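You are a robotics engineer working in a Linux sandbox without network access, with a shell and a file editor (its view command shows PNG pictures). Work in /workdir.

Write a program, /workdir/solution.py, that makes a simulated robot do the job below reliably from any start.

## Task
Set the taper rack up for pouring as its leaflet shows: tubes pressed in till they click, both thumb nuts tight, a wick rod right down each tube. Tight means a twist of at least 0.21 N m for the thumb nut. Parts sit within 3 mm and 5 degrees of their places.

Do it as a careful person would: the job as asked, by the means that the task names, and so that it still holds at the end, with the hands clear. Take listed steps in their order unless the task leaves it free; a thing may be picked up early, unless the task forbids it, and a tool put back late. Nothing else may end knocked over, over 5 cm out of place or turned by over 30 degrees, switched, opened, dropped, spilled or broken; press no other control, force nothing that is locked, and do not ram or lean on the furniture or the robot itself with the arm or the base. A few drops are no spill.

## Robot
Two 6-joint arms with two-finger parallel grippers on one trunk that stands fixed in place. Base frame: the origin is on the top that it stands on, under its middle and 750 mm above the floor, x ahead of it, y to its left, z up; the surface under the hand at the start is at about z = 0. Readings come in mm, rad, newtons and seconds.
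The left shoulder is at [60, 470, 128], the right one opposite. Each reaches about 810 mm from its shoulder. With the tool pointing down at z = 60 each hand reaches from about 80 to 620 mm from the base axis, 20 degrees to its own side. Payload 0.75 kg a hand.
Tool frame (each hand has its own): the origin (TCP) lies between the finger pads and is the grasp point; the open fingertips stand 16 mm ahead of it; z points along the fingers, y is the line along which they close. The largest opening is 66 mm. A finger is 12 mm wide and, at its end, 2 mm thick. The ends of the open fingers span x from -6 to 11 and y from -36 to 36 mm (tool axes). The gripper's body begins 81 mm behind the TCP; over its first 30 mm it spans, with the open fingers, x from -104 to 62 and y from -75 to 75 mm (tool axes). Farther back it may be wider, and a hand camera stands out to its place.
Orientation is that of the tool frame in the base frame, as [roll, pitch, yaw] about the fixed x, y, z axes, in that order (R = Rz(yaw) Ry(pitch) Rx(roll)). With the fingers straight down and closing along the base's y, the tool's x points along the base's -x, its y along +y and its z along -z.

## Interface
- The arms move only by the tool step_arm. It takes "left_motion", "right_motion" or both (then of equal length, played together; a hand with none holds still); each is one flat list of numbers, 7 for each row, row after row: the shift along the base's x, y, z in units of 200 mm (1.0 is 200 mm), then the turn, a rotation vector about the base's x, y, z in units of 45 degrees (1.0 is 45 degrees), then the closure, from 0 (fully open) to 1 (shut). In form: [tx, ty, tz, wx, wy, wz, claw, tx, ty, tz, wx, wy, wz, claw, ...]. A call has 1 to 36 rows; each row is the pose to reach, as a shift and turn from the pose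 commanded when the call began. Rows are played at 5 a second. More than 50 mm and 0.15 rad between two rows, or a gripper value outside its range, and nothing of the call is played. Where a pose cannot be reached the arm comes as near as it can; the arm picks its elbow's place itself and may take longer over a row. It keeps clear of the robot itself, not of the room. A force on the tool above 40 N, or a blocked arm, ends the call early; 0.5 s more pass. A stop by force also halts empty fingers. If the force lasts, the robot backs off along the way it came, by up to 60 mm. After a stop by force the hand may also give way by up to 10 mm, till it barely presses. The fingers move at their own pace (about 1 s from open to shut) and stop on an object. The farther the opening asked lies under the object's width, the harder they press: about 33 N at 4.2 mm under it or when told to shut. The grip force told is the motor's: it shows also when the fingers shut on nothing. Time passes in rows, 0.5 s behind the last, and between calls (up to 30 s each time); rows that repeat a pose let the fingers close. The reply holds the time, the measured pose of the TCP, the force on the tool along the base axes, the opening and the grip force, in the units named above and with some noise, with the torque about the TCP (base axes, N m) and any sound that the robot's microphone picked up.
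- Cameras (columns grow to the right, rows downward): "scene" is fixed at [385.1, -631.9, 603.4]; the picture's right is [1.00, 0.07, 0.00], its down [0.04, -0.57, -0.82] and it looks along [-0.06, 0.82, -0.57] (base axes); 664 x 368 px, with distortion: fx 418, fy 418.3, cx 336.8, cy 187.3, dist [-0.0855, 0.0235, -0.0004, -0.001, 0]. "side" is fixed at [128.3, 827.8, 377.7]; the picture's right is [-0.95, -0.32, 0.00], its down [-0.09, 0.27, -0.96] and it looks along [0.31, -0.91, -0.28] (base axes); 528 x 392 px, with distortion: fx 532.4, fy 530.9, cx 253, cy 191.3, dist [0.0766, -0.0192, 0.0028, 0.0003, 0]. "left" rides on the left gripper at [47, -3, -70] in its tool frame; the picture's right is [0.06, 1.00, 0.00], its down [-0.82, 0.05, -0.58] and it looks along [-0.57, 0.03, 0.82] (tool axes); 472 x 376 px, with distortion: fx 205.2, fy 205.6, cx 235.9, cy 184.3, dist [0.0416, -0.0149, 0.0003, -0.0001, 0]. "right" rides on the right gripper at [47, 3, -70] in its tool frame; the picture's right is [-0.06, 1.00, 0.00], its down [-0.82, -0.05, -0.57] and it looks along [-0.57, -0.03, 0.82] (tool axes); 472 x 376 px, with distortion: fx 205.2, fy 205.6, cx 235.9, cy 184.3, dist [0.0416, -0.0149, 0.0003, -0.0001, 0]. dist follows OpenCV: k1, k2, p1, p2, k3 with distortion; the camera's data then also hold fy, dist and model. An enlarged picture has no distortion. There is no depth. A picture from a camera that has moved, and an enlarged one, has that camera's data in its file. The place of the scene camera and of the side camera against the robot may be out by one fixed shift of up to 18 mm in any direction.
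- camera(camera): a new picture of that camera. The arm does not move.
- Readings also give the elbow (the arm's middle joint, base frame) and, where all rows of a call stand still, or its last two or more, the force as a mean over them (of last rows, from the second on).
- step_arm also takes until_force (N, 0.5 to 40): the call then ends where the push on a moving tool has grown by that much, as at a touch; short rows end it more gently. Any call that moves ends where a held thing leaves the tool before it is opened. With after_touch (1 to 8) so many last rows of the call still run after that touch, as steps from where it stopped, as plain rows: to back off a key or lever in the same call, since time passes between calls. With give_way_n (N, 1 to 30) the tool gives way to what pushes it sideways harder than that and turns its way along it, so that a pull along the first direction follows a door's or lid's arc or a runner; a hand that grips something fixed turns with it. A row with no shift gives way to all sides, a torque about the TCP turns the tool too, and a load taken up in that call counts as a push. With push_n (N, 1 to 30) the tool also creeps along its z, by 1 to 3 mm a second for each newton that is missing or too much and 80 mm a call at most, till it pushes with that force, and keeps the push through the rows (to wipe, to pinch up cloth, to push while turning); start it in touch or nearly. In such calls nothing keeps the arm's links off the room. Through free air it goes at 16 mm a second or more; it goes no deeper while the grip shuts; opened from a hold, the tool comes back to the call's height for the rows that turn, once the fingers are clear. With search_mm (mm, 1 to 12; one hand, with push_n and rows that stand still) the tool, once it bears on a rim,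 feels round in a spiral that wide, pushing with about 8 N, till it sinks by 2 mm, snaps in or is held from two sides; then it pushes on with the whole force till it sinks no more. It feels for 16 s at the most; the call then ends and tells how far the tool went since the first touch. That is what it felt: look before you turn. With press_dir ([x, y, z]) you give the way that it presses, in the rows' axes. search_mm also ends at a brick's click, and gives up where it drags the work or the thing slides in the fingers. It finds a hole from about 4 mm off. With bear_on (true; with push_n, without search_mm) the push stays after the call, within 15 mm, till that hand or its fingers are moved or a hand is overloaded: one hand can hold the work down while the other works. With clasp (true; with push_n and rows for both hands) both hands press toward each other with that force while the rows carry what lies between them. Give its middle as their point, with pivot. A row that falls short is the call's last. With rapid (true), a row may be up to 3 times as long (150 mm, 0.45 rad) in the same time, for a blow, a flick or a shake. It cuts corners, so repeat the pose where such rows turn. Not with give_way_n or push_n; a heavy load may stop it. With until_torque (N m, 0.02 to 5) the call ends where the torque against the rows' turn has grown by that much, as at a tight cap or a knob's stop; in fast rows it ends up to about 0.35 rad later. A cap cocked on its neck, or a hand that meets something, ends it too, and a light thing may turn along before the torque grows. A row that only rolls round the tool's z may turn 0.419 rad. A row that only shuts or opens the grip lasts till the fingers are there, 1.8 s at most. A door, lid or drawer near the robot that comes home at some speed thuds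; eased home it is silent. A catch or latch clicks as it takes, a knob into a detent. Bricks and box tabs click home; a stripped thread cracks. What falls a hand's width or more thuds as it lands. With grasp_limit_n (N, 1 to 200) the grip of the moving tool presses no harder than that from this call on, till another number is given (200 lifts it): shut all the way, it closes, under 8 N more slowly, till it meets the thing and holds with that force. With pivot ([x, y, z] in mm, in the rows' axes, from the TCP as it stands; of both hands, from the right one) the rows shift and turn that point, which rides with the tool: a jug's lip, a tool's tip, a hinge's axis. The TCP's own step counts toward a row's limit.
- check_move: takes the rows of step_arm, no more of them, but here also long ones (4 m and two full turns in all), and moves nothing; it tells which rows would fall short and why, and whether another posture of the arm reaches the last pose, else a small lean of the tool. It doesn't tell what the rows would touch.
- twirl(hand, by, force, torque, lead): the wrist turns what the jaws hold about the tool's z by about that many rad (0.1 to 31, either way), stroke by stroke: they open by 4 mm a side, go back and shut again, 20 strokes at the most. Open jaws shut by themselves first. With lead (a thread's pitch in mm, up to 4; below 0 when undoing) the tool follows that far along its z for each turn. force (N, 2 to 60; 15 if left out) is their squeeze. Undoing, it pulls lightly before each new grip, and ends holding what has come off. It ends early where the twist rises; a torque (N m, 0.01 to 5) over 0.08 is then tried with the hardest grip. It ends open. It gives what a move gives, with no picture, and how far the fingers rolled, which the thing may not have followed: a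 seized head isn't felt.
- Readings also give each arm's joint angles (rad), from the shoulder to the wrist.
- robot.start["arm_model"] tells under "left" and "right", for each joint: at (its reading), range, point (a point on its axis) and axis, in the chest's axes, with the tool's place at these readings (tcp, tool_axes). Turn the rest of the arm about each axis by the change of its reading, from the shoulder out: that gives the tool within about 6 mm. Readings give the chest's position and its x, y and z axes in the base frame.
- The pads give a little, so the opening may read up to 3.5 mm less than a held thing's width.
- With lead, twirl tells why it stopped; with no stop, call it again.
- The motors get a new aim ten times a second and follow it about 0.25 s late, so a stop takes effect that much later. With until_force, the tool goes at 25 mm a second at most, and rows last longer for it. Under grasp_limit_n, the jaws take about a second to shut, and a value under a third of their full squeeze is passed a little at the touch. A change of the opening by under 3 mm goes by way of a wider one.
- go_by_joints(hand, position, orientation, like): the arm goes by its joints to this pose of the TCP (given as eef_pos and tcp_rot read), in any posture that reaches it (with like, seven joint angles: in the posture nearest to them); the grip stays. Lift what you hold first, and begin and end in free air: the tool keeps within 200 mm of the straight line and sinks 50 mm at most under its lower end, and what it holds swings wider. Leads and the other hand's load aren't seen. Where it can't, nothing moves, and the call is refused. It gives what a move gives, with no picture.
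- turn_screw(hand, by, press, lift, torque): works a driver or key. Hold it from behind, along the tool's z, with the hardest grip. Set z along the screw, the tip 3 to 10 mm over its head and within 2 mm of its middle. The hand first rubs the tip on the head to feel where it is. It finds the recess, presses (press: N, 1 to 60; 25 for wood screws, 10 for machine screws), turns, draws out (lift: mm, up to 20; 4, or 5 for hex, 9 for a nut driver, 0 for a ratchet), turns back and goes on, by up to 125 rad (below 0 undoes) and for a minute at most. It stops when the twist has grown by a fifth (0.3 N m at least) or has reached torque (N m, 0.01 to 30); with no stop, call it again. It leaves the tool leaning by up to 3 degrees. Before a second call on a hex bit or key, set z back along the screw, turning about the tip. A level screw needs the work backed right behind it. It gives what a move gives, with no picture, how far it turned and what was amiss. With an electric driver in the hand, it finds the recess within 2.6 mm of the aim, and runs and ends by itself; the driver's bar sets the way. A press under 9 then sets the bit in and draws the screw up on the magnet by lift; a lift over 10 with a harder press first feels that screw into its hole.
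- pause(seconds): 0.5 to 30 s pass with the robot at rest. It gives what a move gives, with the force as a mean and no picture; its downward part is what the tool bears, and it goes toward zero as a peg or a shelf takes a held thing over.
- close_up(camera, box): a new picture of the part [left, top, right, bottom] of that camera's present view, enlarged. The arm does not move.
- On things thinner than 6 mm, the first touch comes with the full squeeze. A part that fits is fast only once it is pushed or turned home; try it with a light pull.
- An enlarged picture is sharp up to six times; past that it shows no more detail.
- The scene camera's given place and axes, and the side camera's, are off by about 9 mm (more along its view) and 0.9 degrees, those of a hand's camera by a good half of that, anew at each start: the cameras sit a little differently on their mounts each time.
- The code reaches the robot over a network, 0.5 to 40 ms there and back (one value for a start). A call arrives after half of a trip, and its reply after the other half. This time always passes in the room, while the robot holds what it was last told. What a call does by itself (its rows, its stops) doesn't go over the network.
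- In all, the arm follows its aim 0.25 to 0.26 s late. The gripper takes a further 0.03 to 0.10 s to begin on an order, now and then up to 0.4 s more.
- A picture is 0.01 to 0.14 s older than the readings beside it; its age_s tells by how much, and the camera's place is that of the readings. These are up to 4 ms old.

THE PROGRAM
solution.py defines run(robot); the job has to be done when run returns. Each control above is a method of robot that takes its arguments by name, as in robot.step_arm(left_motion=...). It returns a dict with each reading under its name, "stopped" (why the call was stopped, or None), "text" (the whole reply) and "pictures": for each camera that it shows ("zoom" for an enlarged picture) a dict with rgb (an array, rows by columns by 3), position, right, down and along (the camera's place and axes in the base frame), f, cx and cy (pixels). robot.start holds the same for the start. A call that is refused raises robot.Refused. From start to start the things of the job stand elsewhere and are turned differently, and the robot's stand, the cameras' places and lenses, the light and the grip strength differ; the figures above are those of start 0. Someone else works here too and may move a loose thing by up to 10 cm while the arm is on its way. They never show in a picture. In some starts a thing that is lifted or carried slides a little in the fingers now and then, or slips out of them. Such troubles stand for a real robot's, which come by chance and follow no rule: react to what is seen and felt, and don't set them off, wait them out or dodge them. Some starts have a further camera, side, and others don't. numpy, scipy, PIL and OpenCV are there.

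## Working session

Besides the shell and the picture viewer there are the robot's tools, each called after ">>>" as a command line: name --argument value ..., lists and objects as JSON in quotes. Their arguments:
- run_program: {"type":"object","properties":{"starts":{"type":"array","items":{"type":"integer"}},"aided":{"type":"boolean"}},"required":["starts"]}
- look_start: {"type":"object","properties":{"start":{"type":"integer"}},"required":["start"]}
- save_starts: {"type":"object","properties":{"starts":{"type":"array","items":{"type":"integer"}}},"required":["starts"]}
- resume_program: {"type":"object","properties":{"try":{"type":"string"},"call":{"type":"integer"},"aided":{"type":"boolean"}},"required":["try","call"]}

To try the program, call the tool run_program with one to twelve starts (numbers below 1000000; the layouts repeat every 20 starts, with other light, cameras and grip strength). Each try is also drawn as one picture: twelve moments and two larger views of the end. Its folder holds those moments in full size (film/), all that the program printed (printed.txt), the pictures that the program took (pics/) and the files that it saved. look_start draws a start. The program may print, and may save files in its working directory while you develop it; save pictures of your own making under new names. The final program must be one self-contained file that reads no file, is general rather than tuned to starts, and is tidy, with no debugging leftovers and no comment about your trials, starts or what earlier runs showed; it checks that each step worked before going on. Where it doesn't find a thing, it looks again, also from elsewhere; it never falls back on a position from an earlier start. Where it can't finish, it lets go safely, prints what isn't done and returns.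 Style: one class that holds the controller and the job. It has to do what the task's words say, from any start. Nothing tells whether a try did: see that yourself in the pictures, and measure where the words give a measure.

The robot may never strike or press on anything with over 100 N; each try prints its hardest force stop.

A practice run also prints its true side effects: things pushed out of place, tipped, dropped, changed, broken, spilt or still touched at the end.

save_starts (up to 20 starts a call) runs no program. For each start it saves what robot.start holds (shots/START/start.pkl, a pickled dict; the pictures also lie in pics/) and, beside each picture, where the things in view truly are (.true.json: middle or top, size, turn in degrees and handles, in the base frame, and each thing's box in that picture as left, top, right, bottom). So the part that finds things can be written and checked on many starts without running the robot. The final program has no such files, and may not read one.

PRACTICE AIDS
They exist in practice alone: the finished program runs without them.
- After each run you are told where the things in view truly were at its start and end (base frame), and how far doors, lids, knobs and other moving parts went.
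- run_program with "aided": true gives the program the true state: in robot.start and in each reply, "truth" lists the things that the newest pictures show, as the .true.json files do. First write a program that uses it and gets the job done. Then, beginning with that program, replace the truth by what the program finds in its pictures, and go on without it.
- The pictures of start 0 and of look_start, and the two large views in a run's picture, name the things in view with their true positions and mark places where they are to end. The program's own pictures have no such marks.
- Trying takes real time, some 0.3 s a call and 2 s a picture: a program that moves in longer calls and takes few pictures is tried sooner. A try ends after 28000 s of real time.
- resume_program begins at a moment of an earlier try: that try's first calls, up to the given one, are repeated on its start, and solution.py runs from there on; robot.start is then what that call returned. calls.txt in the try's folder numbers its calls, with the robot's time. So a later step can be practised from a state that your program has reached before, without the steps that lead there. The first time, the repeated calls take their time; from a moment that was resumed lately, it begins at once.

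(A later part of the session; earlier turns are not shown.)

```bash
cd /workdir && cat src/6steps.py src/7zrun.py src/8dev.py src/9run.py
```

```text
    # Planning where the hand goes

    def obstacles(self, but=None, axis=None):
        """Points on the robot and the things, but for one thing and for what is gripped at an upright axis."""
        points = np.vstack([self.body] + [self.extent(thing) for thing in self.known(but)])
        return points if axis is None else points[np.linalg.norm(points[:, :2] - axis[:2], axis=1) > 13]

    def best_pose(self, arm, poses, gap, points, most=580, height=0):
        """Of (cost, pose) pairs, the cheapest one that the arm reaches, also that much higher, with room for the hand."""
        best = np.inf, None
        for cost, goal in sorted(poses, key=lambda pair: pair[0]):
            length = stretch(arm, raised(goal, height))
            cost += max(0, length - 555) / 40
            if length < most and cost < best[0]:
                near = points[np.linalg.norm(points - goal[:3, 3], axis=1) < 230]
                room = min(clearance(raised(goal, z), gap, near) for z in (0, 12, 30, 60))
                cost += max(0, 9 - room) / 3 + 10 * (room < 1)
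                if cost < best[0]:
                    angles, miss = posture(arm, goal)
                    cost += 3 * max(0, 0.4 - angles[WRIST])
                    if miss < 1 and angles[ELBOW] < 2.75 and cost < best[0]:
                        best = cost, goal
        return best

    def around(self, arm, point, tilts, span=150):
        """(cost, pose) pairs for the TCP at a point, facing all ways, with these tilts in degrees."""
        return [(abs(off) / 120 + tilt / 40, pose(point, tool_axes(bearing(arm, point) + off * DEG, tilt * DEG)))
                for tilt in tilts for off in range(-span, span + 1, 10)]

    def facing(self, arm, poses):
        """(cost, pose) pairs that favour the camera's side of the hand turned toward the shoulder."""
        return [(abs(wrap(heading(-goal[:3, 0]) - bearing(arm, goal[:3, 3]))) / 2, goal) for goal in poses]

    def upright(self, arm, goal, seat):
        """The tool pose nearest to goal that holds the part along the seat's z with its tip at the seat."""
        axis = goal[:3, :3] @ arm.load.held[:3, 2]
        axes = turn(unit(np.cross(axis, seat[:3, 2])) * np.arccos(min(1, axis @ seat[:3, 2]))) @ goal[:3, :3]
        return pose(seat[:3, 3] - axes @ self.tip(arm), axes)

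    # Gripping and carrying

    def grasp(self, arm, goal, gap, part, where, thing=None, doubt=spread(0.6, 1.8)):
        """Comes down on a part that is at pose where, shuts the fingers and checks what they hold."""
        grip, low = inv(where) @ goal, carry(goal, 16 * UP)[2] < 12
        hold = grip[:3, 3] if thing else UP * grip[2, 3]
        arm.claw = 1 - gap / 66
        self.approach(arm, leaned(arm, raised(goal, 45)))
        shots, cov = [self.shoot(arm), self.shoot(arm, carry(where, surface(part.shape[1])))], about(hold, doubt)
        seen, share = self.spot(part.shape, where, [cov, cov + SLID] if part is TROUGH else [cov], shots, thing)
        if share < 0.45 or np.linalg.norm(carry(seen, hold) - carry(where, hold)) > 5 * np.sqrt(doubt[3, 3]):
            raise RuntimeError(f'the {part.name} is no longer where it was seen')
        goal = pose(carry(seen, grip[:3, 3]), turn(UP * apart(where, seen)[2]) @ goal[:3, :3])
        self.settle(arm, leaned(arm, raised(goal, 34)), (0, 0, 0), 1.0)
        stopped, miss = self.travel(arm, goal, 6, until_force=10)['stopped'], apart(goal, self.tool(arm))[3:]
        if stopped and miss[2] > 4:
            raise RuntimeError('the fingers met something on the way down')
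        if np.linalg.norm(miss[:2]) > 2.5 and not stopped and not low:
            self.settle(arm, goal, (0, 0, 0), 1.3)
        self.jaws(arm, 0, grasp_limit_n=200)
        if not part.width - 5.5 < self.sense(arm, 'finger_gap') < part.width + 2:
            raise RuntimeError(f'the fingers did not shut on the {part.name}')
        held = inv(self.tool(arm)) @ seen
        held[1, 3] -= carry(held, hold)[1]
        arm.load = SimpleNamespace(part=part, held=held, source=self.tool(arm), tries=0)

    def lift(self, arm, height):
        self.travel(arm, leaned(arm, raised(self.tool(arm), height), self.tip(arm), 595), 7)

    def carrier(self):
        return next((arm for arm in self.arms if arm.load), None)

    def check_load(self, arm, shots, cov, swing=7):
        """Measures how the part lies in the fingers, where it may have slid, or swung by some degrees."""
        load, to_part = arm.load, adjoint(inv(arm.load.held))
        cov = about(inv(load.held)[:3, 3], cov)
        covs = [cov, cov + to_part @ spread((0, swing, 0), (6, 0, 9)) @ to_part.T]
        seen, share, _ = self.fit(load.part.shape, inv(arm.mount) @ load.held, covs, shots)
        if share > 0.45:
            load.held = arm.mount @ seen

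    def check_lean(self, arm):
        """Shows a tube or rod to the other hand's camera: from the side its lean in the fingers is plain to see."""
        load, other, side = arm.load, self.other(arm), np.sign(arm.shoulder[1])
        self.fly(arm, self.aloft(arm, pose((290, 90 * side, 0), tool_axes(0, lean_of(load.held)))))
        where, axes = self.tool(arm) @ load.held, tool_axes(side * np.pi / 2, 35 * DEG)
        middle, other.claw = carry(where, load.part.middle), 0.0
        self.travel(other, pose(middle + (0, -290 * side, 70) - axes @ other.mount[:3, 3], axes))
        shots = [self.shoot(other), self.shoot(other, middle + surface([drum(0, 0, -70, 70, 35)]))]
        to_part = adjoint(inv(load.held))
        seen, share = self.spot(load.part.shape, where, [to_part @ spread((0.7, 6, 0.3), 4) @ to_part.T], shots[::-1])
        if share > 0.4:
            load.held = pose(axes=turn([0, lean_of(inv(self.tool(arm)) @ seen) - lean_of(load.held), 0])) @ load.held

    def shoot_load(self, arm):
        return self.shoot(arm, carry(self.tool(arm) @ arm.load.held, surface(arm.load.part.shape[1])))

    def release(self, arm, gap, height=45):
        arm.load = None
        self.jaws(arm, gap)
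        self.lift(arm, height)

    def set_down(self, arm, goal, height=15):
        """Lowers the load toward a tool pose till it stands on something, and lets go. Returns the part's pose."""
        self.fly(arm, leaned(arm, raised(goal, height + 5), self.tip(arm)), until_force=8)
        self.settle(arm, raised(goal, height), self.tip(arm), 1.0)
        self.sink(arm, height + 13, 5)
        where = self.tool(arm) @ arm.load.held
        self.release(arm, min(66, arm.load.part.width + 14))
        return where

    def free_places(self, arms):
        """Places on the table with room all round and in easy reach of these arms, the best first."""
        points = np.vstack([self.obstacles(), *self.lost.values()])
        places = np.array([(x, y, 0) for x in range(140, 381, 30) for y in np.arange(*self.area[:, 1] + (80, -80), 30)])
        room = np.array([(np.linalg.norm(points[:, :2] - place[:2], axis=1) - points[:, 2] * 0.7).min() for place in places])
        lengths = np.array([reach(arm, places) for arm in arms])
        merit = np.minimum(room, 70) - np.maximum(np.abs(lengths - 400) - 130, 0).sum(0) - lengths.sum(0) / 100
        return places[np.argsort(-merit)]

    # The rack: drawn a little toward the robot where its posts or holes are out of easy reach

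    def on_rack(self, x, z):
        return self.rack.pose @ pose((x, 0, z))

    def add_to_rack(self, part, x, z):
        self.rack.shape = joined(self.rack.shape, part.shape, (x, 0, z))

    def look_at_rack(self, arm, focus=None):
        shots = self.look(arm, self.rack, focus)
        if not shots:
            self.inspect(arm, self.rack)
            raise RuntimeError('the rack was not where it had been seen')
        return shots

    def check_seat(self, arm, part, x, z, cov):
        """The pose of a part that should sit on the rack at x and z, or None if it does not show near there."""
        seat = self.on_rack(x, z)
        corners = surface(part.shape[1])
        corners = corners[corners[:, 2] > -40]
        shots = [self.shoot(arm), self.shoot(arm, carry(seat, np.vstack([corners + 25 * UP, 1.5 * corners])))]
        where, share = self.spot(part.shape, seat, [cov], shots[::-1])
        return where if (shows_colour(shots[1], part, where) if part is ROD else share > 0.5) else None

    def strain(self, where):
        """By how much the work on a rack that stands there lies beyond the arms' easy reach."""
        posts, holes = (carry(where, [(x, 0, 0) for x in xs]) for xs in (POSTS, HOLES))
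        rods = self.where(self.rod_block)[:3, 3]
        far = [np.min([reach(arm, posts) for arm in self.arms], 0).max(), reach(self.left, holes).max(),
               np.min([np.maximum(reach(arm, holes), reach(arm, rods)) for arm in self.arms], 0).max()]
        return np.maximum(np.array(far) - (527, 605, 700), 0) @ (2, 1, 1)

    def plan_swing(self):
        """The post to draw and the rack's pose once it has swung round its other end; None to leave the rack."""
        rack, here, points = self.rack, self.where(self.rack), self.obstacles(but=self.rack)
        points = np.vstack([points, carry(self.where(self.trough), [(0, -45, 0), (0, 45, 0)])])
        gap = footprint_gap(rack, here, points).min()
        plans = [(self.strain(here) - 30, None)]
        for x, way in itertools.product(POSTS, (-1, 1)):
            heel = here @ pose((-1.1 * x, 0, 0))
            for angle in range(2, 29):
                there = heel @ flat(0, 0, way * angle * DEG) @ inv(heel) @ here
                off, room = apart(rack.home, there), footprint_gap(rack, there, points).min()
                if room < min(gap, 4) or np.linalg.norm(off[3:]) > 65 or abs(off[2]) > 26 * DEG:
                    break
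                cost = 0.3 * angle + 0.8 * max(0, min(gap, 20) - room) + 25 * (np.linalg.norm(off[3:]) > 43)
                plans.append((self.strain(there) + cost, (x, there)))
        return min(plans, key=lambda plan: plan[0])[1]

    def plan_post(self, arm, x):
        point = self.on_rack(x, 46)[:3, 3]
        return self.best_pose(arm, self.around(arm, point, range(10, 46, 5), 90), 44, self.obstacles(axis=point), height=45)

    def swing_rack(self):
        rack = self.rack
        for _ in range(3):
            plan = self.plan_swing()
            if plan is None:
                return
            arm = min(self.arms, key=lambda arm: self.plan_post(arm, plan[0])[0])
            self.inspect(arm, rack)
            x, place = self.plan_swing() or plan
            pick = self.plan_post(arm, x)[1]
            if pick is None:
                return
            self.grasp(arm, pick, 44, SimpleNamespace(name='rack', shape=rack.shape, width=16), rack.pose, rack)
            held, arm.load = arm.load.held, None
            goal = raised(place @ inv(held), 2)
            for _ in range(3):
                left = apart(self.tool(arm), goal)
                if np.linalg.norm(left[3:5]) < 4 or self.step(arm, np.linspace(0 * left, left, 16)[1:], until_force=25)['stopped']:
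                    break
            change = apart(self.where(rack), self.tool(arm) @ held)[[3, 4, 2]]
            self.suppose(rack, self.state[rack.index] + change, (8, 8, 0.08))
            self.release(arm, 60)
            self.inspect(arm, rack)

    # Parts that have fallen

    def scan(self, part, point, distance, radius):
        """Likely poses of a fallen part round a point, as (score, pose), and the two shots that show them."""
        arm, shots = self.nearest_arm(point), []
        for side in (-1, 1):
            self.view(arm, point, distance, bearing(arm, point) + side * 35 * DEG, 15 * DEG)
            size = radius + np.ptp(part.profile[:, 0]) / 2
            shots.append(self.shoot(arm, point + surface([box([-size] * 3, (size, size, 0))]) if size < 120 else None))
        bodies = [(self.whole(thing)[1], self.where(thing)) for thing in self.known()]
        return resting_poses(part, shots, bodies, point, radius + abs(part.skin[0, 2] - part.middle[2]), self.rng), shots

    def confirm(self, part, point):
        """The pose of a fallen part that shows clearly from both sides near a point, else None."""
        found, shots = self.scan(part, point, 230, 25)
        faint, least, doubt, shifts = (0.23, 0.68, 2, (0, 3, -3)) if part is NUT else (0.17, 0.62, 3, (0,))
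        best, cov = (least, None), about(part.middle, spread((3, 3, 0.01), doubt))
        for score, where in (entry for entry in found[:5] if entry[0] > faint):
            starts = [flat(x, y) @ where for x in shifts for y in shifts]
            fits = [[self.spot(part.shape, start, [cov], [shot]) for start in starts] for shot in shots]
            fits = [max(tries, key=lambda fit: fit[1]) for tries in fits]
            again = [self.spot(part.shape, fit[0], [cov], [shot]) for fit, shot in zip(fits[::-1], shots)]
            (one, first), (two, second) = (max(pair, key=lambda fit: fit[1]) for pair in zip(fits, again))
            share = (first + second + min(first, second)) / 3 + score - found[0][0]
            if share > best[0]:
                best = share, one @ twisted(twist_of(inv(one) @ two) / 2)
        return best[1]

    def seek(self, part, everywhere):
        """The pose of a fallen part, looked for where it was lost and then all over the table; None if unseen."""
        start, tried = self.lost.get(part.name, np.r_[self.area.mean(0), 0]), []
        points = [np.array([x, y, 0]) for x in (130, 280, 430) for y in np.linspace(*self.area[:, 1], 5)]
        points = sorted(points, key=lambda point: np.linalg.norm(point - start)) * (everywhere and self.vain_searches < 2)
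        for point in [start] + points:
            limit, faint = (len(tried) + 3, 0.13) if point is start else (len(tried) + 2, 0.22)
            for score, where in self.scan(part, point, 350, 150)[0]:
                middle = carry(where, part.middle)
                if score > faint and len(tried) < limit and all(np.linalg.norm((middle - other)[:2]) > 25 for other in tried):
                    tried.append(middle)
                    where = self.confirm(part, middle)
                    if where is not None:
                        self.lost[part.name] = carry(where, part.middle) * (1, 1, 0)
                        return where
        self.vain_searches += everywhere
        return None

    def grips(self, part, where, lean, hold, gap, rolls=range(0, 360, 12)):
        """(cost, pose) pairs for the hand across a part that lies anyhow. lean: the tool's tilt were the part upright.
        The fingertips stay above the part's underside, and the hand above the table and among the job's things."""
        where, found = along(where[:3, 3], where[:3, 2]), []
        point = carry(where, UP * hold)
        floor = point[2] - part.width / 2 * np.hypot(*where[:2, 2]) - 20 * max(0, abs(where[2, 2]) - 0.7)
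        for roll in rolls:
            axes = where[:3, :3] @ tool_axes(roll * DEG, lean * DEG)
            if axes[2, 2] < -0.7:
                ends = [(x, y, 16) for x in (-4, 7) for y in (-gap / 2, gap / 2)] @ axes.T
                back = max(10 * (part is NUT), (max(floor, 0) + 0.5 - point[2] - ends[:, 2].min()) / -axes[2, 2])
                goal = pose(point - axes @ (2, 0, back), axes)
                corners = hand_corners(goal)
                beyond = np.r_[corners[:, :2] - self.area[1], self.area[0] - corners[:, :2] - (200, 0)].max()
                if back < 14 and corners[:, 2].min() > 6:
                    found.append((max(0, beyond) / 15 + 3 * abs(axes[2, 1]) + back / 14, goal))
        return found

    def plan_grip(self, arm, part, where, choices):
        """Cost and tool pose of the best grip on a fallen part, of choices of (cost, lean, hold)."""
        gap = part.width + 16
        poses = [(cost + more + abs(wrap(heading(-goal[:3, 0]) - bearing(arm, goal[:3, 3]))) / 4, goal)
                 for cost, lean, hold in choices for more, goal in self.grips(part, where, lean, hold, gap)]
        return self.best_pose(arm, poses, gap, self.obstacles(), 590, 45)

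    def pick_up(self, arm, part, where, goal):
        self.grasp(arm, goal, part.width + 16, part, where, doubt=spread((1.5, 1.5, 0.01), 3))
        arm.load.source = None
        self.lift(arm, 45)

    def plan_shift(self, part, where):
        """Cost, arm and tool pose for taking a fallen part anyhow: a nut nearly along its axis, others across it."""
        choices = [(abs(lean) / 5 if part is NUT else abs(abs(lean) - 90) / 20, lean, hold)
                   for lean in range(-145, 146, 5 if part is NUT else 15) for hold in part.holds]
        plans = [(*self.plan_grip(arm, part, where, choices), arm) for arm in self.arms]
        return min(plans, key=lambda plan: plan[0] + reach(plan[2], where[:3, 3]) / 200)

    def lay_down(self, arm, taker, choice=None):
        """Sets the load on a free place: a nut as upright as the hand can lean, a tube or rod on its side and
        so turned that the arm taker can grip it with this choice of (lean, hold)."""
        part, held, points = arm.load.part, arm.load.held, self.obstacles()
        lean, poses = lean_of(held), []
        tilt = np.clip(lean if part is NUT else lean - np.sign(lean) * np.pi / 2, -38 * DEG, 38 * DEG)
        for place, off in itertools.product(self.free_places([arm, taker])[:16 if choice else 4], range(-160, 161, 20)):
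            goal = pose(axes=tool_axes(bearing(arm, place) + off * DEG, tilt))
            goal = pose(place - np.r_[carry(goal @ held, part.middle)[:2], underside(part, goal @ held)]) @ goal
            ends = carry(goal @ held, np.linspace(*part.profile[[0, -1], 0], 7)[:, None] * UP) * (1, 1, 0)
            cost = abs(off) / 120 + max(0, 45 - np.linalg.norm((points[:, None] - ends)[..., :2], axis=2).min()) / 5
            if choice:
                lying = along(ends[0] + UP * part.width / 2, unit(ends[0] - ends[-1]))
                grips = self.grips(part, lying, *choice, part.width + 16, (0, 180))
                cost += min(12, self.best_pose(taker, grips, part.width + 16, points, 570, 45)[0])
            poses.append((cost, goal))
        goal = self.best_pose(arm, poses, part.width + 14, points, 590, 45)[1]
        if goal is None:
            raise RuntimeError(f'there is no place to set the {part.name} down')
        self.lost[part.name] = carry(goal @ held, part.middle) * (1, 1, 0)
        return self.set_down(arm, goal)

    def put_back(self, arm):
        """Returns the load to where it stood, or lays it down if it was picked up from a fall."""
        if arm.load.source is None:
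            self.lay_down(arm, arm)
        else:
            self.set_down(arm, arm.load.source, 40)

    # The job

    def recover(self):
        """Frees fingers that hold nothing of their own accord, and takes the hands up and away from the mast."""
        for arm in self.arms:
            if not arm.load and not arm.parked and self.sense(arm, 'finger_gap') > 3:
                self.jaws(arm, self.sense(arm, 'finger_gap') + 12, grasp_limit_n=200)
            self.rise(arm)
            if np.linalg.norm(self.tool(arm)[:2, 3]) < 200:
                self.travel(arm, leaned(arm, pose((90, 0, 0)) @ self.tool(arm)))

    def persist(self, step, tries=8):
        for attempt in range(1, tries + 1):
            try:
                if attempt > 1:
                    self.recover()
                return step()
            except (RuntimeError, np.linalg.LinAlgError) as mishap:
                if attempt == tries:
                    raise RuntimeError(str(mishap)) from mishap
                print(f'Trying again: {mishap}.')

    def finish(self):
        if self.carrier():
            self.put_back(self.carrier())
        for arm in self.arms:
            self.park(arm)

    def run(self):
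        try:
            self.persist(self.survey, 3)
            for step, count in ((self.set_tube, 4), (self.set_trough, 1), (self.set_nut, 2), (self.set_rod, 4)):
                for _ in range(count):
                    self.persist(step)
                    self.persist(self.press_tubes, 3)
        except RuntimeError as mishap:
            print(f'Giving up: {mishap}.')
        try:
            self.recover()
            self.persist(self.finish, 3)
        except RuntimeError as mishap:
            print(f'The hands are not parked: {mishap}.')
        missing = {'tubes to click in': len(HOLES) - min(self.latched, len(self.tubes_in)),
                   'trough to put on': 1 - self.trough_on, 'nuts to tighten': len(POSTS) - len(self.nuts_tight),
                   'rods to put in': len(HOLES) - len(self.rods_in)}
        left = ', '.join(f'{count} {what}' for what, count in missing.items() if count)
        print(f'Not done: {left}.' if left else 'The rack is set up.')


import pickle,time,traceback
np.set_printoptions(precision=2,suppress=True,linewidth=200)
U6=np.r_[[1/DEG]*3,1,1,1]
class Dev(Job):
    def __init__(s,robot,ck=None):
        s.log=[];s.pics=[];s.t0=time.time();s.n=0;s.fits=[];s.quiet=0;s.cnt={}
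        if ck: s.__dict__.update(pickle.loads(ck));s.robot=robot;print('resumed',s.n,robot.start.get('clock'),s.reading['clock'])
        else: Job.__init__(s,robot)
        s.log.append(dict(name='start',kw={},r={k:v for k,v in robot.start.items() if k!='pictures'},n=s.n))
    def say(s,*a):print(f'#{s.n} t{s.reading["clock"]:.0f}',*a)
    def check(s,name):
        s.say('CHECKPOINT',name)
        pickle.dump({k:v for k,v in s.__dict__.items() if k not in('robot','log','pics','fits','t0')},open(f'ck_{name}.pkl','wb'))
    def call(s,name,**kw):
        s.n+=1;r=Job.call(s,name,**kw)
        s.log.append(dict(name=name,kw=kw,r={k:v for k,v in r.items() if k!='pictures'},n=s.n))
        for c,p in r.get('pictures',{}).items():
            s.pics.append(dict(p,hand=kw.get('camera'),n=s.n,tag=getattr(s,'tag',None),r={k:v for k,v in s.reading.items() if k not in('pictures','text')}))
        s.truths(r)
        if r.get('stopped') or r.get('heard'):s.say('  ',name,'STOP',str(r.get('stopped')).split('; the commanded')[0].replace('the force on the tool changed by as much as was asked','until_force'),'HEARD',r.get('heard'))
        return r
    def shoot(s,arm,points=None):
        sh=Job.shoot(s,arm,points);sh['n']=s.n;s.pics[-1].update(mount=arm.mount,camera=s.camera(sh));return sh
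    def fit(s,shape,expected,cov,shots,blockers=()):
        f=Job.fit(s,shape,expected,cov,shots,blockers);s.share=f[1];s.moved=twist_of(inv(expected)@f[0])*U6
        s.fits.append(dict(shape=shape,expected=expected,cov=cov,ns=[x['n'] for x in shots],blockers=blockers,seen=f[0],share=f[1],who=traceback.extract_stack()[-2].name));return f
    def locate(s,thing,shots,*a,**k):
        ok=Job.locate(s,thing,shots,*a,**k);s.say('locate',shots[0]['arm'].hand,thing.name,ok,'%.2f'%s.share,s.state[thing.index]*[1,1,1/DEG],'moved',s.moved);return ok
    def spot(s,*a,**k):
        r=Job.spot(s,*a,**k);s.say('  spot %.2f'%s.share,s.moved);return r
    def check_load(s,arm,*a,**k):
        r=Job.check_load(s,arm,*a,**k);s.say('  load %.2f'%s.share,s.moved,'tip',s.tip(arm),'lean %.1f'%(lean_of(arm.load.held)/DEG));return r
    def check_lean(s,arm):
        a=lean_of(arm.load.held);Job.check_lean(s,arm);W=s.tool(arm)@arm.load.held
        s.say('  lean %.1f -> %.1f'%(a/DEG,lean_of(arm.load.held)/DEG),'centre',carry(W,arm.load.part.middle),'tilt %.1f'%(np.arccos(W[2,2])/DEG))
    def descend(s,arm,path,f):
        r=Job.descend(s,arm,path,f);s.say('  descend',r,apart(path[-1],s.tool(arm))*U6);return r
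    def settle(s,arm,goal,points,*a,**k):
        n=s.n;Job.settle(s,arm,goal,points,*a,**k);s.say('  settle',s.n-n,(carry(s.tool(arm),points)-carry(goal,points)).ravel(),'stretch %.0f tilt %.0f'%(stretch(arm,goal),np.arccos(min(1,-goal[2,2]))/DEG))
    def lift(s,arm,h,*a,**k):
        T=s.tool(arm);Job.lift(s,arm,h,*a,**k);s.say('  lift',h,apart(T,s.tool(arm))*U6,'gap',s.sense(arm,'finger_gap'),'grip',s.sense(arm,'gripper_force'),'F',s.sense(arm,'ft_force'))
    def grasp(s,arm,goal,*a,**k):
        Job.grasp(s,arm,goal,*a,**k);nm=arm.load.part.name;s.cnt[nm]=s.cnt.get(nm,0)+1;s.pending=list(s.drops.get((nm,s.cnt[nm]),()));s.say('  grasp miss',apart(goal,s.tool(arm))*U6,'held',arm.load.held[:3,3])
    def sink(s,arm,*a,**k):
        T=s.tool(arm);r=Job.sink(s,arm,*a,**k);s.say('  sink',a,apart(T,s.tool(arm))[3:],'F',s.sense(arm,'ft_force'),'latched',s.latched);return r
    def centre_on_stud(s,arm,x,*a):
        s.say('  over stud',carry(inv(s.on_rack(x,PLATE_TOP+3.5))@s.tool(arm),s.tip(arm)));Job.centre_on_stud(s,arm,x,*a)
    def check_seat(s,arm,part,x,z,cov):
        r=Job.check_seat(s,arm,part,x,z,cov);print('seat',part.name,x,None if r is None else carry(inv(s.on_rack(x,z)),r[:3,3]).round(1));return r
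    def scan(s,part,point,*a):
        t=time.time();r=Job.scan(s,part,point,*a);s.say('  scan',part.name,point,a,'%.1fs'%(time.time()-t),*['%.2f %s %s;'%(c,carry(w,part.middle).round(),w[:3,2]) for c,w in r[0][:4]]);return r
    def confirm(s,part,point):
        r=Job.confirm(s,part,point);s.say('  confirm',None if r is None else (carry(r,part.middle),r[:3,2]));return r
    def plan_grip(s,arm,part,where,ch):
        t=time.time();r=Job.plan_grip(s,arm,part,where,ch);s.say('  plan_grip',arm.hand,len(ch),'%.1f'%r[0],None if r[1] is None else ('lean %.0f tilt %.0f'%(lean_of(inv(r[1])@where)/DEG,np.arccos(min(1,-r[1][2,2]))/DEG),(inv(where)@r[1])[:3,3]),'%.1fs'%(time.time()-t));return r
    def set_down(s,arm,goal,*a):
        s.say('  set_down',arm.hand,goal[:3,3],goal[:3,2]);r=Job.set_down(s,arm,goal,*a);s.say('  down at',r[:3,3],r[:3,2]);return r
    drops={};pending=None
    def glide(s,arm,end,pace,**k):
        if arm.load and s.pending:
            s.pending[0]-=1
            if s.pending[0]<0:
                f=s.pending[1];s.pending=None;a=s.angles(arm);Job.glide(s,arm,a+f*(end-a),pace,**k)
                print('forced drop',arm.load.part.name,s.tool(arm)[:3,3].round());s.jaws(arm,arm.load.part.width+20);s.call('pause',seconds=.5);s.jaws(arm,0)
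        return Job.glide(s,arm,end,pace,**k)
    def roll(s,arm,angle,*a,**k):
        r=Job.roll(s,arm,angle,*a,**k)
        if angle>0:s.tell(arm,'stroke %.1f roll %.0f %s'%(angle,np.degrees(s.angles(arm)[5]),[t['yaw'] for t in s.reading.get('truth',[]) if t['name']=='rack base' or t['name']=='thumb nut' and np.linalg.norm(t['centre']-s.read(arm)[:3,3])<40]))
        return r
    def tighten(s,arm,x):
        n=len(s.log);r=Job.tighten(s,arm,x);m=[l['kw']['until_torque'] for l in s.log[n:] if 'until_torque' in l['kw']];print('twist',m[-1:],r);return r
    def persist(s,step,*a,**k):
        def wrapped():
            if step.__name__!='press_tubes' or s.latched<len(s.tubes_in):s.say('=====',step.__name__)
            return step()
        return Job.persist(s,wrapped,*a,**k)
    def truths(s,r):
        for t in r.get('truth',[]):
            k=(t['name'],tuple(t['centre']),t['tilt'])
            if k not in s.__dict__.setdefault('seen_truth',set()):
                s.seen_truth.add(k)
                if s.n>40:print('      TRUE',t['name'],t['centre'],t['yaw'],t['tilt'],t['foot_top_z'])
    def tell(s,a,tag):
        s.say('  ',tag,'F',s.sense(a,'ft_force'),'M',s.sense(a,'moment'),'gap',s.sense(a,'finger_gap'))
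    def true(s,*names):
        for t in s.call('camera',camera='scene').get('truth',[]):
            if t['name'] in names:print('   TRUE',t['name'],t['centre'],t['yaw'],t['tilt'],t['foot_top_z'])
    def save(s):
        for p in s.pics:p['rgb']=cv2.imencode('.png',p['rgb'])[1]
        pickle.dump(s.log,open('log.pkl','wb'));pickle.dump(s.pics,open('pics.pkl','wb'));pickle.dump(s.fits,open('fits.pkl','wb'))
CK=None
def run(robot):
    import io,contextlib
    s=Dev(robot,CK);out=io.StringIO();res='ok'
    with contextlib.redirect_stdout(out):
        try: res=experiment(s) or res
        except Exception as e: print(traceback.format_exc());res=repr(e)
    open('out.txt','w').write(out.getvalue());s.save();print(res,'wall %.0f clock %.0f'%(time.time()-s.t0,s.reading['clock']),'latched',s.latched,*[l for l in out.getvalue().split('\n') if l[:1].isalpha() and not l.startswith('seat')],sep=' | ')


def run(robot):
    Job(robot).run()
```

```bash
cd /workdir && cat src/3shapes.py src/4find.py
```

```text
# The parts, each in its own frame: z up, from the table for things that stand, from the top for tubes and rods.

HOLES, POSTS, SLOTS = (-60, -20, 20, 60), (-115, 115), ((-28, -28), (-28, 28), (28, 28), (28, -28))
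BASE_TOP, SHOULDER_TOP, TUBE_TOP, STUD_TOP = 20.0, 98.0, 105.2, 118.0
PLATE_TOP, ROD_TOP, TUBE_LENGTH, ROD_LENGTH, PITCH = 106.0, 138.0, 96.0, 126.0, 1.25


def finger_shape(gap):
    edges = []
    for side in (-1, 1):
        outer, near, far = np.array([[8.28, gap / 2 + 1.61, 16], [8.28, gap / 2, 16], [-1.65, gap / 2, 16]])
        corners = np.array([outer + (7.8, 18, -40), outer, near, far, far + (-23.7, 6.6, -65)]) * (1, side, 1)
        edges += [line(corners[0], corners[1], 2), line(corners[2], corners[3], 1.5), line(corners[3], corners[4], 2.5)]
    return edges, []


def finger_mask(shot, mount, gap):
    hull = np.array([[8.3, 1.6, 16], [8.3, 0, 16], [-1.7, 0, 16], [-27, 7, -55], [18, 26, -35], [24, 40, -45],
                     [10, 70, -70], [-27, 50, -80], [-27, 7, -80]]) + (0, gap / 2, 0)
    mask, lens = np.zeros(shot['rgb'].shape[:2], np.uint8), {key: shot[key] for key in ('f', 'cx', 'cy')}
    for side in (-1, 1):
        corners = carry(inv(mount), hull * (1, side, 1))
        corners[:, 2] = np.maximum(corners[:, 2], 5)
        cv2.fillConvexPoly(mask, cv2.convexHull(np.round(pixels(lens, corners)).astype(np.int32)), 1)
    return cv2.dilate(mask, np.ones((7, 7))) > 0


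def rack_shape():
    edges = frame(135, 30, 2) + frame(134.8, 29.9, 19.6) + [ring(x, 0, 19.85, 8.05) for x in HOLES]
    solids = [box((-134.3, -29.3, 2), (134.3, 29.3, 19.6))]
    for x in POSTS:
        edges += [flanks(x, 0, 24, 96, 7.9), ring(x, 0, 19.9, 7.9, 16), ring(x, 0, 97.8, 7.9),
                  flanks(x, 0, 100, 116, 3.9, 3), ring(x, 0, STUD_TOP, 2.9, 12)]
        solids += [drum(x, 0, BASE_TOP, 97.8, 7.9), drum(x, 0, SHOULDER_TOP, 116.5, 3.9)]
    return edges, solids


def trough_shape():
    def rim(half_x, half_y, z):
        return ([line((i * half_x, -20, z), (i * half_x, 20, z)) for i in (-1, 1)]
                + [line((-72, j * half_y, z), (72, j * half_y, z)) for j in (-1, 1)])

    edges = frame(130, 24.8, 0) + rim(78.7, 24.8, 19.6) + rim(76.3, 22.35, 19.6) + rim(76.3, 22.35, 7.6)
    edges += rim(78.7, 24.8, 7.6)[:2] + [ring(x, 0, 7.6, 12) for x in HOLES] + [ring(x, 0, 7.6, 4.8) for x in POSTS]
    solids = [box((-130, -24.8, 0), (130, 24.8, 7.6))]
    for i in (-1, 1):
        edges += [line((i * 130, -24.8, 7.6), (i * 130, 24.8, 7.6))]
        edges += [line((i * 130, j * 24.8, 7.6), (i * 80, j * 24.8, 7.6)) for j in (-1, 1)]
        solids += [box((-78.7, i * 23.6 - 1.25, 0), (78.7, i * 23.6 + 1.25, 19.6)),
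                   box((i * 77.5 - 1.25, -24.8, 0), (i * 77.5 + 1.25, 24.8, 19.6))]
    return edges, solids


def block_shape(height):
    return slab(50, 50, 0, height, 4), [box((-50, -50, 0), (50, 50, height))]


def tube_shape():
    edges = [flanks(0, 0, -84, -2, 10.95, 4), ring(0, 0, 0, 8.5), ring(0, 0, -0.5, 10.8), ring(0, 0, -85, 10.9),
             flanks(0, 0, -94, -86, 7.3, 2), ring(0, 0, -TUBE_LENGTH, 5.5, 16)]
    return edges, [drum(0, 0, -85, 0, 10.95), drum(0, 0, -TUBE_LENGTH, -85, 6.5)]


def rod_shape():
    edges = [flanks(0, 0, -16, -2, 5.9, 1.5), ring(0, 0, 0, 4.5), ring(0, 0, -1.7, 5.9), ring(0, 0, -17.6, 5.9),
             flanks(0, 0, -36, -19, 1.5, 3), flanks(0, 0, -123, -56, 1.5, 5)]
    return edges, [drum(0, 0, -17.6, -1.7, 5.9), drum(0, 0, -48, -37, 7), drum(0, 0, -ROD_LENGTH, -18, 1.5)]


def nut_shape():
    head = [ring(0, 0, 16, 13.05, 36), ring(0, 0, 16, 4.3), flanks(0, 0, 6, 15, 13.7, 2), ring(0, 0, 5.8, 13.9, 36)]
    collar = [ring(0, 0, 5, 13.1, 36), ring(0, 0, 4.3, 9.1), flanks(0, 0, 0, 4.3, 9.1, 2), ring(0, 0, 0, 9.1)]
    solids = [drum(0, 0, 5.8, 15.3, 13.6), drum(0, 0, 5, 5.8, 13.1), drum(0, 0, 0, 5, 9.1)]
    return head + collar + [ring(0, 0, 0, 5.2)], solids


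def round_part(name, shape, width, profile, skin, holds, **more):
    """profile: (z, radius) from the part's top to its tip; skin: (y, z) of spots that show its colour;
    holds: heights at which it can be gripped, the usual one first."""
    return SimpleNamespace(name=name, shape=shape, width=width, profile=np.array(profile, float), holds=holds,
                           tip=UP * profile[-1][0], middle=UP * (profile[0][0] + profile[-1][0]) / 2,
                           skin=np.array([(0, side * y, z) for y, z in skin for side in (-1, 1)], float), **more)


# For tubes and rods also: the height of the top when let go in the rack, the room needed above that, the arm's
# longest stretch there, the tool's tilts and side turn in degrees, and the jaws' opening in the block and the rack.
TUBE = round_part('tube', tube_shape(), 22, [(0, 11), (-85, 11), (-86, 7), (-TUBE_LENGTH, 6)],
                  [(5, -45), (5, -15), (5, -75)], (-15, -26, -42, -58, -74),
                  level=TUBE_TOP, headroom=30, most=580, tilts=range(0, 56, 5), span=90, gaps=(40, 30))
ROD = round_part('rod', rod_shape(), 12, [(0, 6), (-50, 6), (-ROD_LENGTH, 1.5)],
                 [(2, -9), (2, -4), (2, -14), (3, -40), (3, -45)], (-9,),
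                 level=163.0, headroom=65, most=610, tilts=range(15, 56, 5), span=40, gaps=(26, 26))
NUT = round_part('nut', nut_shape(), 27.8, [(16, 13.7), (5.6, 13.7), (4.4, 9), (0, 9)], [(9, 10), (12, 7), (12, 15), (7.5, 1)], (10.3,))
TROUGH = SimpleNamespace(name='trough', shape=trough_shape(), width=49.6, tip=0 * UP)


def underside(part, where):
    """The height of a round part's lowest point."""
    return (carry(where, part.profile[:, :1] * UP)[:, 2] - part.profile[:, 1] * np.hypot(*where[:2, 2])).min()


def joined(shape, part, place, with_edges=True):
    """A shape with a part added at a place."""
    place = np.array(place, float)
    edges = [(edge[0], edge[1] + place, edge[2]) if edge[0] == 'fixed'
             else (edge[0], edge[1] + place[:2], edge[2], edge[3] + place[2]) for edge in part[0] if with_edges]
    solids = [(kind, low + place, high + (place if kind == 'box' else UP * place)) for kind, low, high in part[1]]
    return shape[0] + edges, shape[1] + solids


def surface(solids):
    """Points on the solids, dense enough to test the hand against."""
    points = []
    for kind, low, high in solids:
        if kind == 'drum':
            points += [ring(*low[:2], z, high[0], 12)[1] for z in np.arange(high[2], low[2], -12)]
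        else:
            x, y = np.meshgrid(*(np.linspace(a, b, int((b - a) / 8) + 2) for a, b in zip(low[:2], high[:2])))
            points.append(np.c_[x.ravel(), y.ravel(), np.full(x.size, high[2])])
    return np.vstack(points)


def robot_surface(arms):
    """Points on the robot's mast, which leans back, and on the feet of its arms."""
    mast = [drum(-10, 0, 40, 70, 60)] + [drum(8 - 0.3 * z, 0, z - 1, z, 45) for z in range(90, 400, 25)]
    return surface(mast + [drum(*arm.shoulder[:2], z - 1, z, 100 if z < 20 else 60) for arm in arms for z in range(12, 140, 25)])


def clearance(tool, gap, points):
    """Least distance from the gripper at this pose to the points; below zero where one lies inside it."""
    x, y, z = carry(inv(tool), points).T
    back, y = 16 - z, np.abs(y)
    finger = [np.maximum(x - 9 - 0.2 * back, -0.94 * (x + 3 + 0.37 * back)),
              np.maximum(0.9 * (y - gap / 2 - 2 - 0.5 * back), gap / 2 - y), np.maximum(-back, back - 97)]
    body = [np.abs(x + 21) - 83, y - 75, z + 81]
    camera = [np.abs(x - 52) - 22, y - 25, z + 56]
    sides = np.array([finger, body, camera])
    return (np.linalg.norm(np.maximum(sides, 0), axis=1) + np.minimum(sides.max(1), 0)).min(initial=99)


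def hand_corners(tool):
    """The corners of the gripper's body and of its camera."""
    return carry(tool, [(-104, -75, -81), (-104, 75, -81), (62, -75, -81), (62, 75, -81), (74, 0, -56)])


def footprint_gap(thing, where, points):
    """Level distance from a thing's outline to each point."""
    return np.linalg.norm(np.maximum(np.abs(carry(inv(where), points)[:, :2]) - thing.size[:2], 0), axis=1)


# First sight of a thing: a patch of its colour and size in a top view of the table.

def likeness(name, colours):
    """How much colours, relative to the table's, look like the thing's."""
    red, green, blue = np.moveaxis(colours, -1, 0)
    light = (red + green + blue) / 3 + 0.02
    reddish, warm = np.clip((red - green) / light * 4 - 1.4, 0, 1), (red - blue) / light * 6
    greenish = np.clip((green - np.maximum(red, blue)) / light * 6 - 0.6, 0, 1)
    woody = np.clip(warm - 0.6, 0, 1) * (1 - reddish)
    return {'trough': reddish, 'rod': greenish, 'rack': np.clip((0.65 - light) * 5, 0, 1) * np.clip(2 - warm, 0, 1),
            'tube': np.clip((light - 0.45) * 5, 0, 1) * np.clip(2.4 - warm, 0, 1) * (1 - greenish),
            'nut': np.clip(np.maximum((green - blue) / light * 5 - 1.6, (light - 1.15) * 5), 0, 1)}.get(name, woody)


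def patch_scores(top, shown, cell, thing):
    """How well a rectangle of the thing's colour fits at each cell, and at which yaw."""
    like = (likeness(thing.name, top / np.median(top[shown], 0)) * shown).astype(np.float32)
    half_x, half_y, _ = thing.size
    span = int(np.hypot(half_x + 20, half_y + 20) / cell)
    u, v = np.meshgrid(*2 * [np.arange(-span, span + 1) * cell])
    yaws, scores = np.arange(0, thing.period, 6 * DEG), []
    for yaw in yaws:
        cos, sin = np.cos(yaw), np.sin(yaw)
        out = np.maximum(np.abs(u * cos + v * sin) - half_x, np.abs(v * cos - u * sin) - half_y)
        inner, outer = out < 0, (out > 5) & (out < 18)
        scores.append(cv2.filter2D(like, -1, inner / inner.sum() - outer / outer.sum(), borderType=cv2.BORDER_CONSTANT))
    return np.max(scores, 0), yaws[np.argmax(scores, 0)]


def disc_scores(top, shown, cell):
    """How well an even, brassy or glaring disc with a dark hole, on bare table, fits at each cell."""
    colour = np.log(top + 10)
    face, round_it = (np.array([np.roll(colour, np.round(at[:2] / cell).astype(int), (0, 1))
                                for at in ring(0, 0, 0, radius, 12)[1]]) for radius in (9, 26))
    middle, ground = face.mean(0), np.median(round_it, 0)
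    contrast = np.linalg.norm(ground - middle, axis=2)
    uneven = sum(np.sort(np.linalg.norm(a - b, axis=3), 0)[8] for a, b in ((face, middle), (round_it, ground)))
    cast = ground - np.median(colour[shown], 0)
    strange = 2 * np.ptp(cast, axis=2) + np.abs(cast.mean(2)) / 2
    hole, tint = (middle - colour).mean(2), (middle - ground) @ (0.6, 0.5, -1)
    score = np.clip(hole * 4, 0, 1) * np.clip(tint * 10 + 0.8, 0, 1) * contrast / (contrast + 2 * uneven + 0.05)
    return score * shown / (1 + strange ** 2), 0 * score


def sightings(shot, camera, thing):
    """Likely places of a thing in a shot, as (score, x, y, yaw)."""
    cell, found = 2 if thing.name == 'nut' else 4, []
    x, y = np.meshgrid(np.arange(20, 560, cell), np.arange(-400, 540, cell))
    points = carry(inv(camera), np.c_[x.ravel(), y.ravel(), np.full(x.size, thing.size[2])])
    shown = in_view(shot, points, 1).reshape(x.shape)
    if shown.mean() < 0.01:
        return found
    top = cv2.remap(shot['image'], pixels(shot, points).reshape(*x.shape, 2).astype(np.float32), None, cv2.INTER_LINEAR)
    score, yaw = disc_scores(top, shown, cell) if thing.name == 'nut' else patch_scores(top, shown, cell, thing)
    while score.max() > 0.2 and len(found) < 4:
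        at = np.unravel_index(score.argmax(), score.shape)
        found.append((score[at], x[at], y[at], yaw[at]))
        score[np.hypot(x - x[at], y - y[at]) < sum(thing.size[:2])] = 0
    return found


# A part that has fallen: a search, in shots from two sides, among the ways in which it can rest on what is known.

def height_under(points, bodies):
    """The top of the known solids at each point's x and y; bodies are pairs of solids and their pose."""
    heights = np.zeros(points.shape[:-1])
    for solids, where in bodies:
        own = carry(inv(where), points)[..., :2]
        for kind, low, high in solids:
            inside = (((own - low[:2]) ** 2).sum(-1) < (high[0] - 1) ** 2 if kind == 'drum'
                      else ((own > low[:2] + 1) & (own < high[:2] - 1)).all(-1))
            heights = np.maximum(heights, inside * high[2])
    return heights


def colour_at(shot, name, points):
    """The likeness to a thing of what a shot shows at points of the base frame; nan where they are out of view."""
    if name not in shot:
        like = likeness(name, shot['image'] / np.median(shot['image'][~shot['mask']], 0))
        shot[name] = np.pad(np.where(shot['mask'], np.nan, like), 1, constant_values=np.nan)
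    at = np.clip((pixels(shot, carry(inv(shot['camera']), points)) + 1.5).astype(int), 0, np.array(shot[name].shape[::-1]) - 1)
    return shot[name][at[..., 1], at[..., 0]]


def shows_colour(shot, part, where):
    return np.nan_to_num(colour_at(shot, part.name, carry(where, part.skin[:6]))).mean() > 0.4


def resemblance(part, places, axes, shot, blur):
    """How well a shot shows the part with its origin at these places and its z along these axes."""
    sight = unit(shot['camera'][:3, 3] - places - axes * part.middle[2])
    rise = (sight * axes).sum(1)
    facing = unit(sight - rise[:, None] * axes)
    frames = np.stack([facing, np.cross(axes, facing), axes], 1)
    outlines = []
    for angle in np.arange(-80, 81, 20) * DEG:
        eye = part.middle + 250 * np.array([np.cos(angle), 0, np.sin(angle)])
        points, tangents, _ = visible_edges(part.shape, pose(-eye))
        keep = np.linspace(0, len(points) - 1, 20 + 60 // blur).astype(int)
        outlines.append([points[keep], points[keep] + tangents[keep]])
    outlines = np.array(outlines)[np.clip(np.round(np.arcsin(rise * 0.999) / (20 * DEG)).astype(int) + 4, 0, 8)]
    spots = pixels(shot, carry(inv(shot['camera']), outlines @ frames[:, None] + places[:, None, None]))
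    layer = np.round(heading((spots[:, 1] - spots[:, 0]).T).T * 8 / np.pi + 4).astype(int) % 8
    at = np.clip((spots[:, 0] + 1.5).astype(int), 0, np.array(shot['mask'].shape[::-1]) + 1)
    colour = np.nan_to_num(colour_at(shot, part.name, part.skin @ frames + places[:, None])).mean(1)
    return edge_field(shot, blur)[at[..., 1], at[..., 0], layer].mean(1) * (0.15 + 0.85 * colour)


def resting_poses(part, shots, bodies, centre, radius, rng, count=20000):
    """The likeliest poses of a fallen part within a radius of a point, as (score, pose), best first."""
    anchor, levels = part.skin[0, 2], np.linspace(*part.profile[[-1, 0], 0], 16)
    heights, radii = levels - anchor, np.interp(levels, *part.profile[::-1].T)

    def rate(draws, blur):
        axes = unit(draws[:, 3:])
        core, lean = draws[:, None, :3] + heights[:, None] * axes[:, None], np.hypot(axes[:, 0], axes[:, 1])
        gaps = core[..., 2] - np.outer(lean, radii) - height_under(core, bodies)
        places = draws[:, :3] - anchor * axes + np.outer(draws[:, 2] - gaps.min(1), UP)
        unpropped = np.minimum(np.abs(gaps[:, :9].min(1) - gaps[:, 9:].min(1)) / 12, np.minimum(lean * 8, 1))
        score = np.mean([resemblance(part, places, axes, shot, blur) for shot in shots], 0)
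        absurd = (axes[:, 2] < -0.85) & (part is not NUT) | (gaps.min(1) < -119)
        return score * (1 - 0.2 * unpropped - absurd) * (1 - (draws[:, 2] / 25) ** 2), places, axes

    points = rng.uniform((-radius, -radius, 4), (radius, radius, 130), (20 * count, 3)) + (*centre[:2], 0)
    odds = np.prod([np.nan_to_num(colour_at(shot, part.name, points), nan=0.1) for shot in shots], 0) + 1e-9
    draws = np.c_[rng.choice(points, count, p=odds / odds.sum()) * (1, 1, 0), rng.normal(size=(count, 3))]
    draws[:, 5] *= rng.choice([0, 0.3, 1, 3], count)
    draws = draws[np.argsort(-rate(draws, 3)[0])[:200]]
    for blur, step in ((3, 4), (3, 4), (3, 3), (2, 3), (2, 2), (2, 2), (1, 1), (1, 1), (1, 0.6), (1, 0.4)):
        draws[:, 3:] = unit(draws[:, 3:])
        shakes = rng.normal(size=(16, len(draws), 6)) * rng.uniform(0, step, (16, len(draws), 1))
        shakes[..., 3:] *= 1.5 / np.ptp(heights)
        shakes[..., :2] += rng.normal(size=(16, len(draws), 1)) * draws[:, 3:5] * step
        shakes[0] = 0
        score, places, axes = rate((draws + shakes).reshape(-1, 6), blur)
        best = score.reshape(16, -1).argmax(0) * len(draws) + np.arange(len(draws))
        best = best[np.argsort(-score[best])[:len(draws) * 7 // 8]]
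        draws = (draws + shakes).reshape(-1, 6)[best]
    found = []
    for k in best:
        where = along(places[k], axes[k])
        if all(np.abs(carry(where, part.skin[:, 2:] * UP) - carry(other, part.skin[:, 2:] * UP)).max() > 15
               or axes[k] @ other[:3, 2] < 0 for _, other in found):
            found.append((score[k], where))
    return found
```

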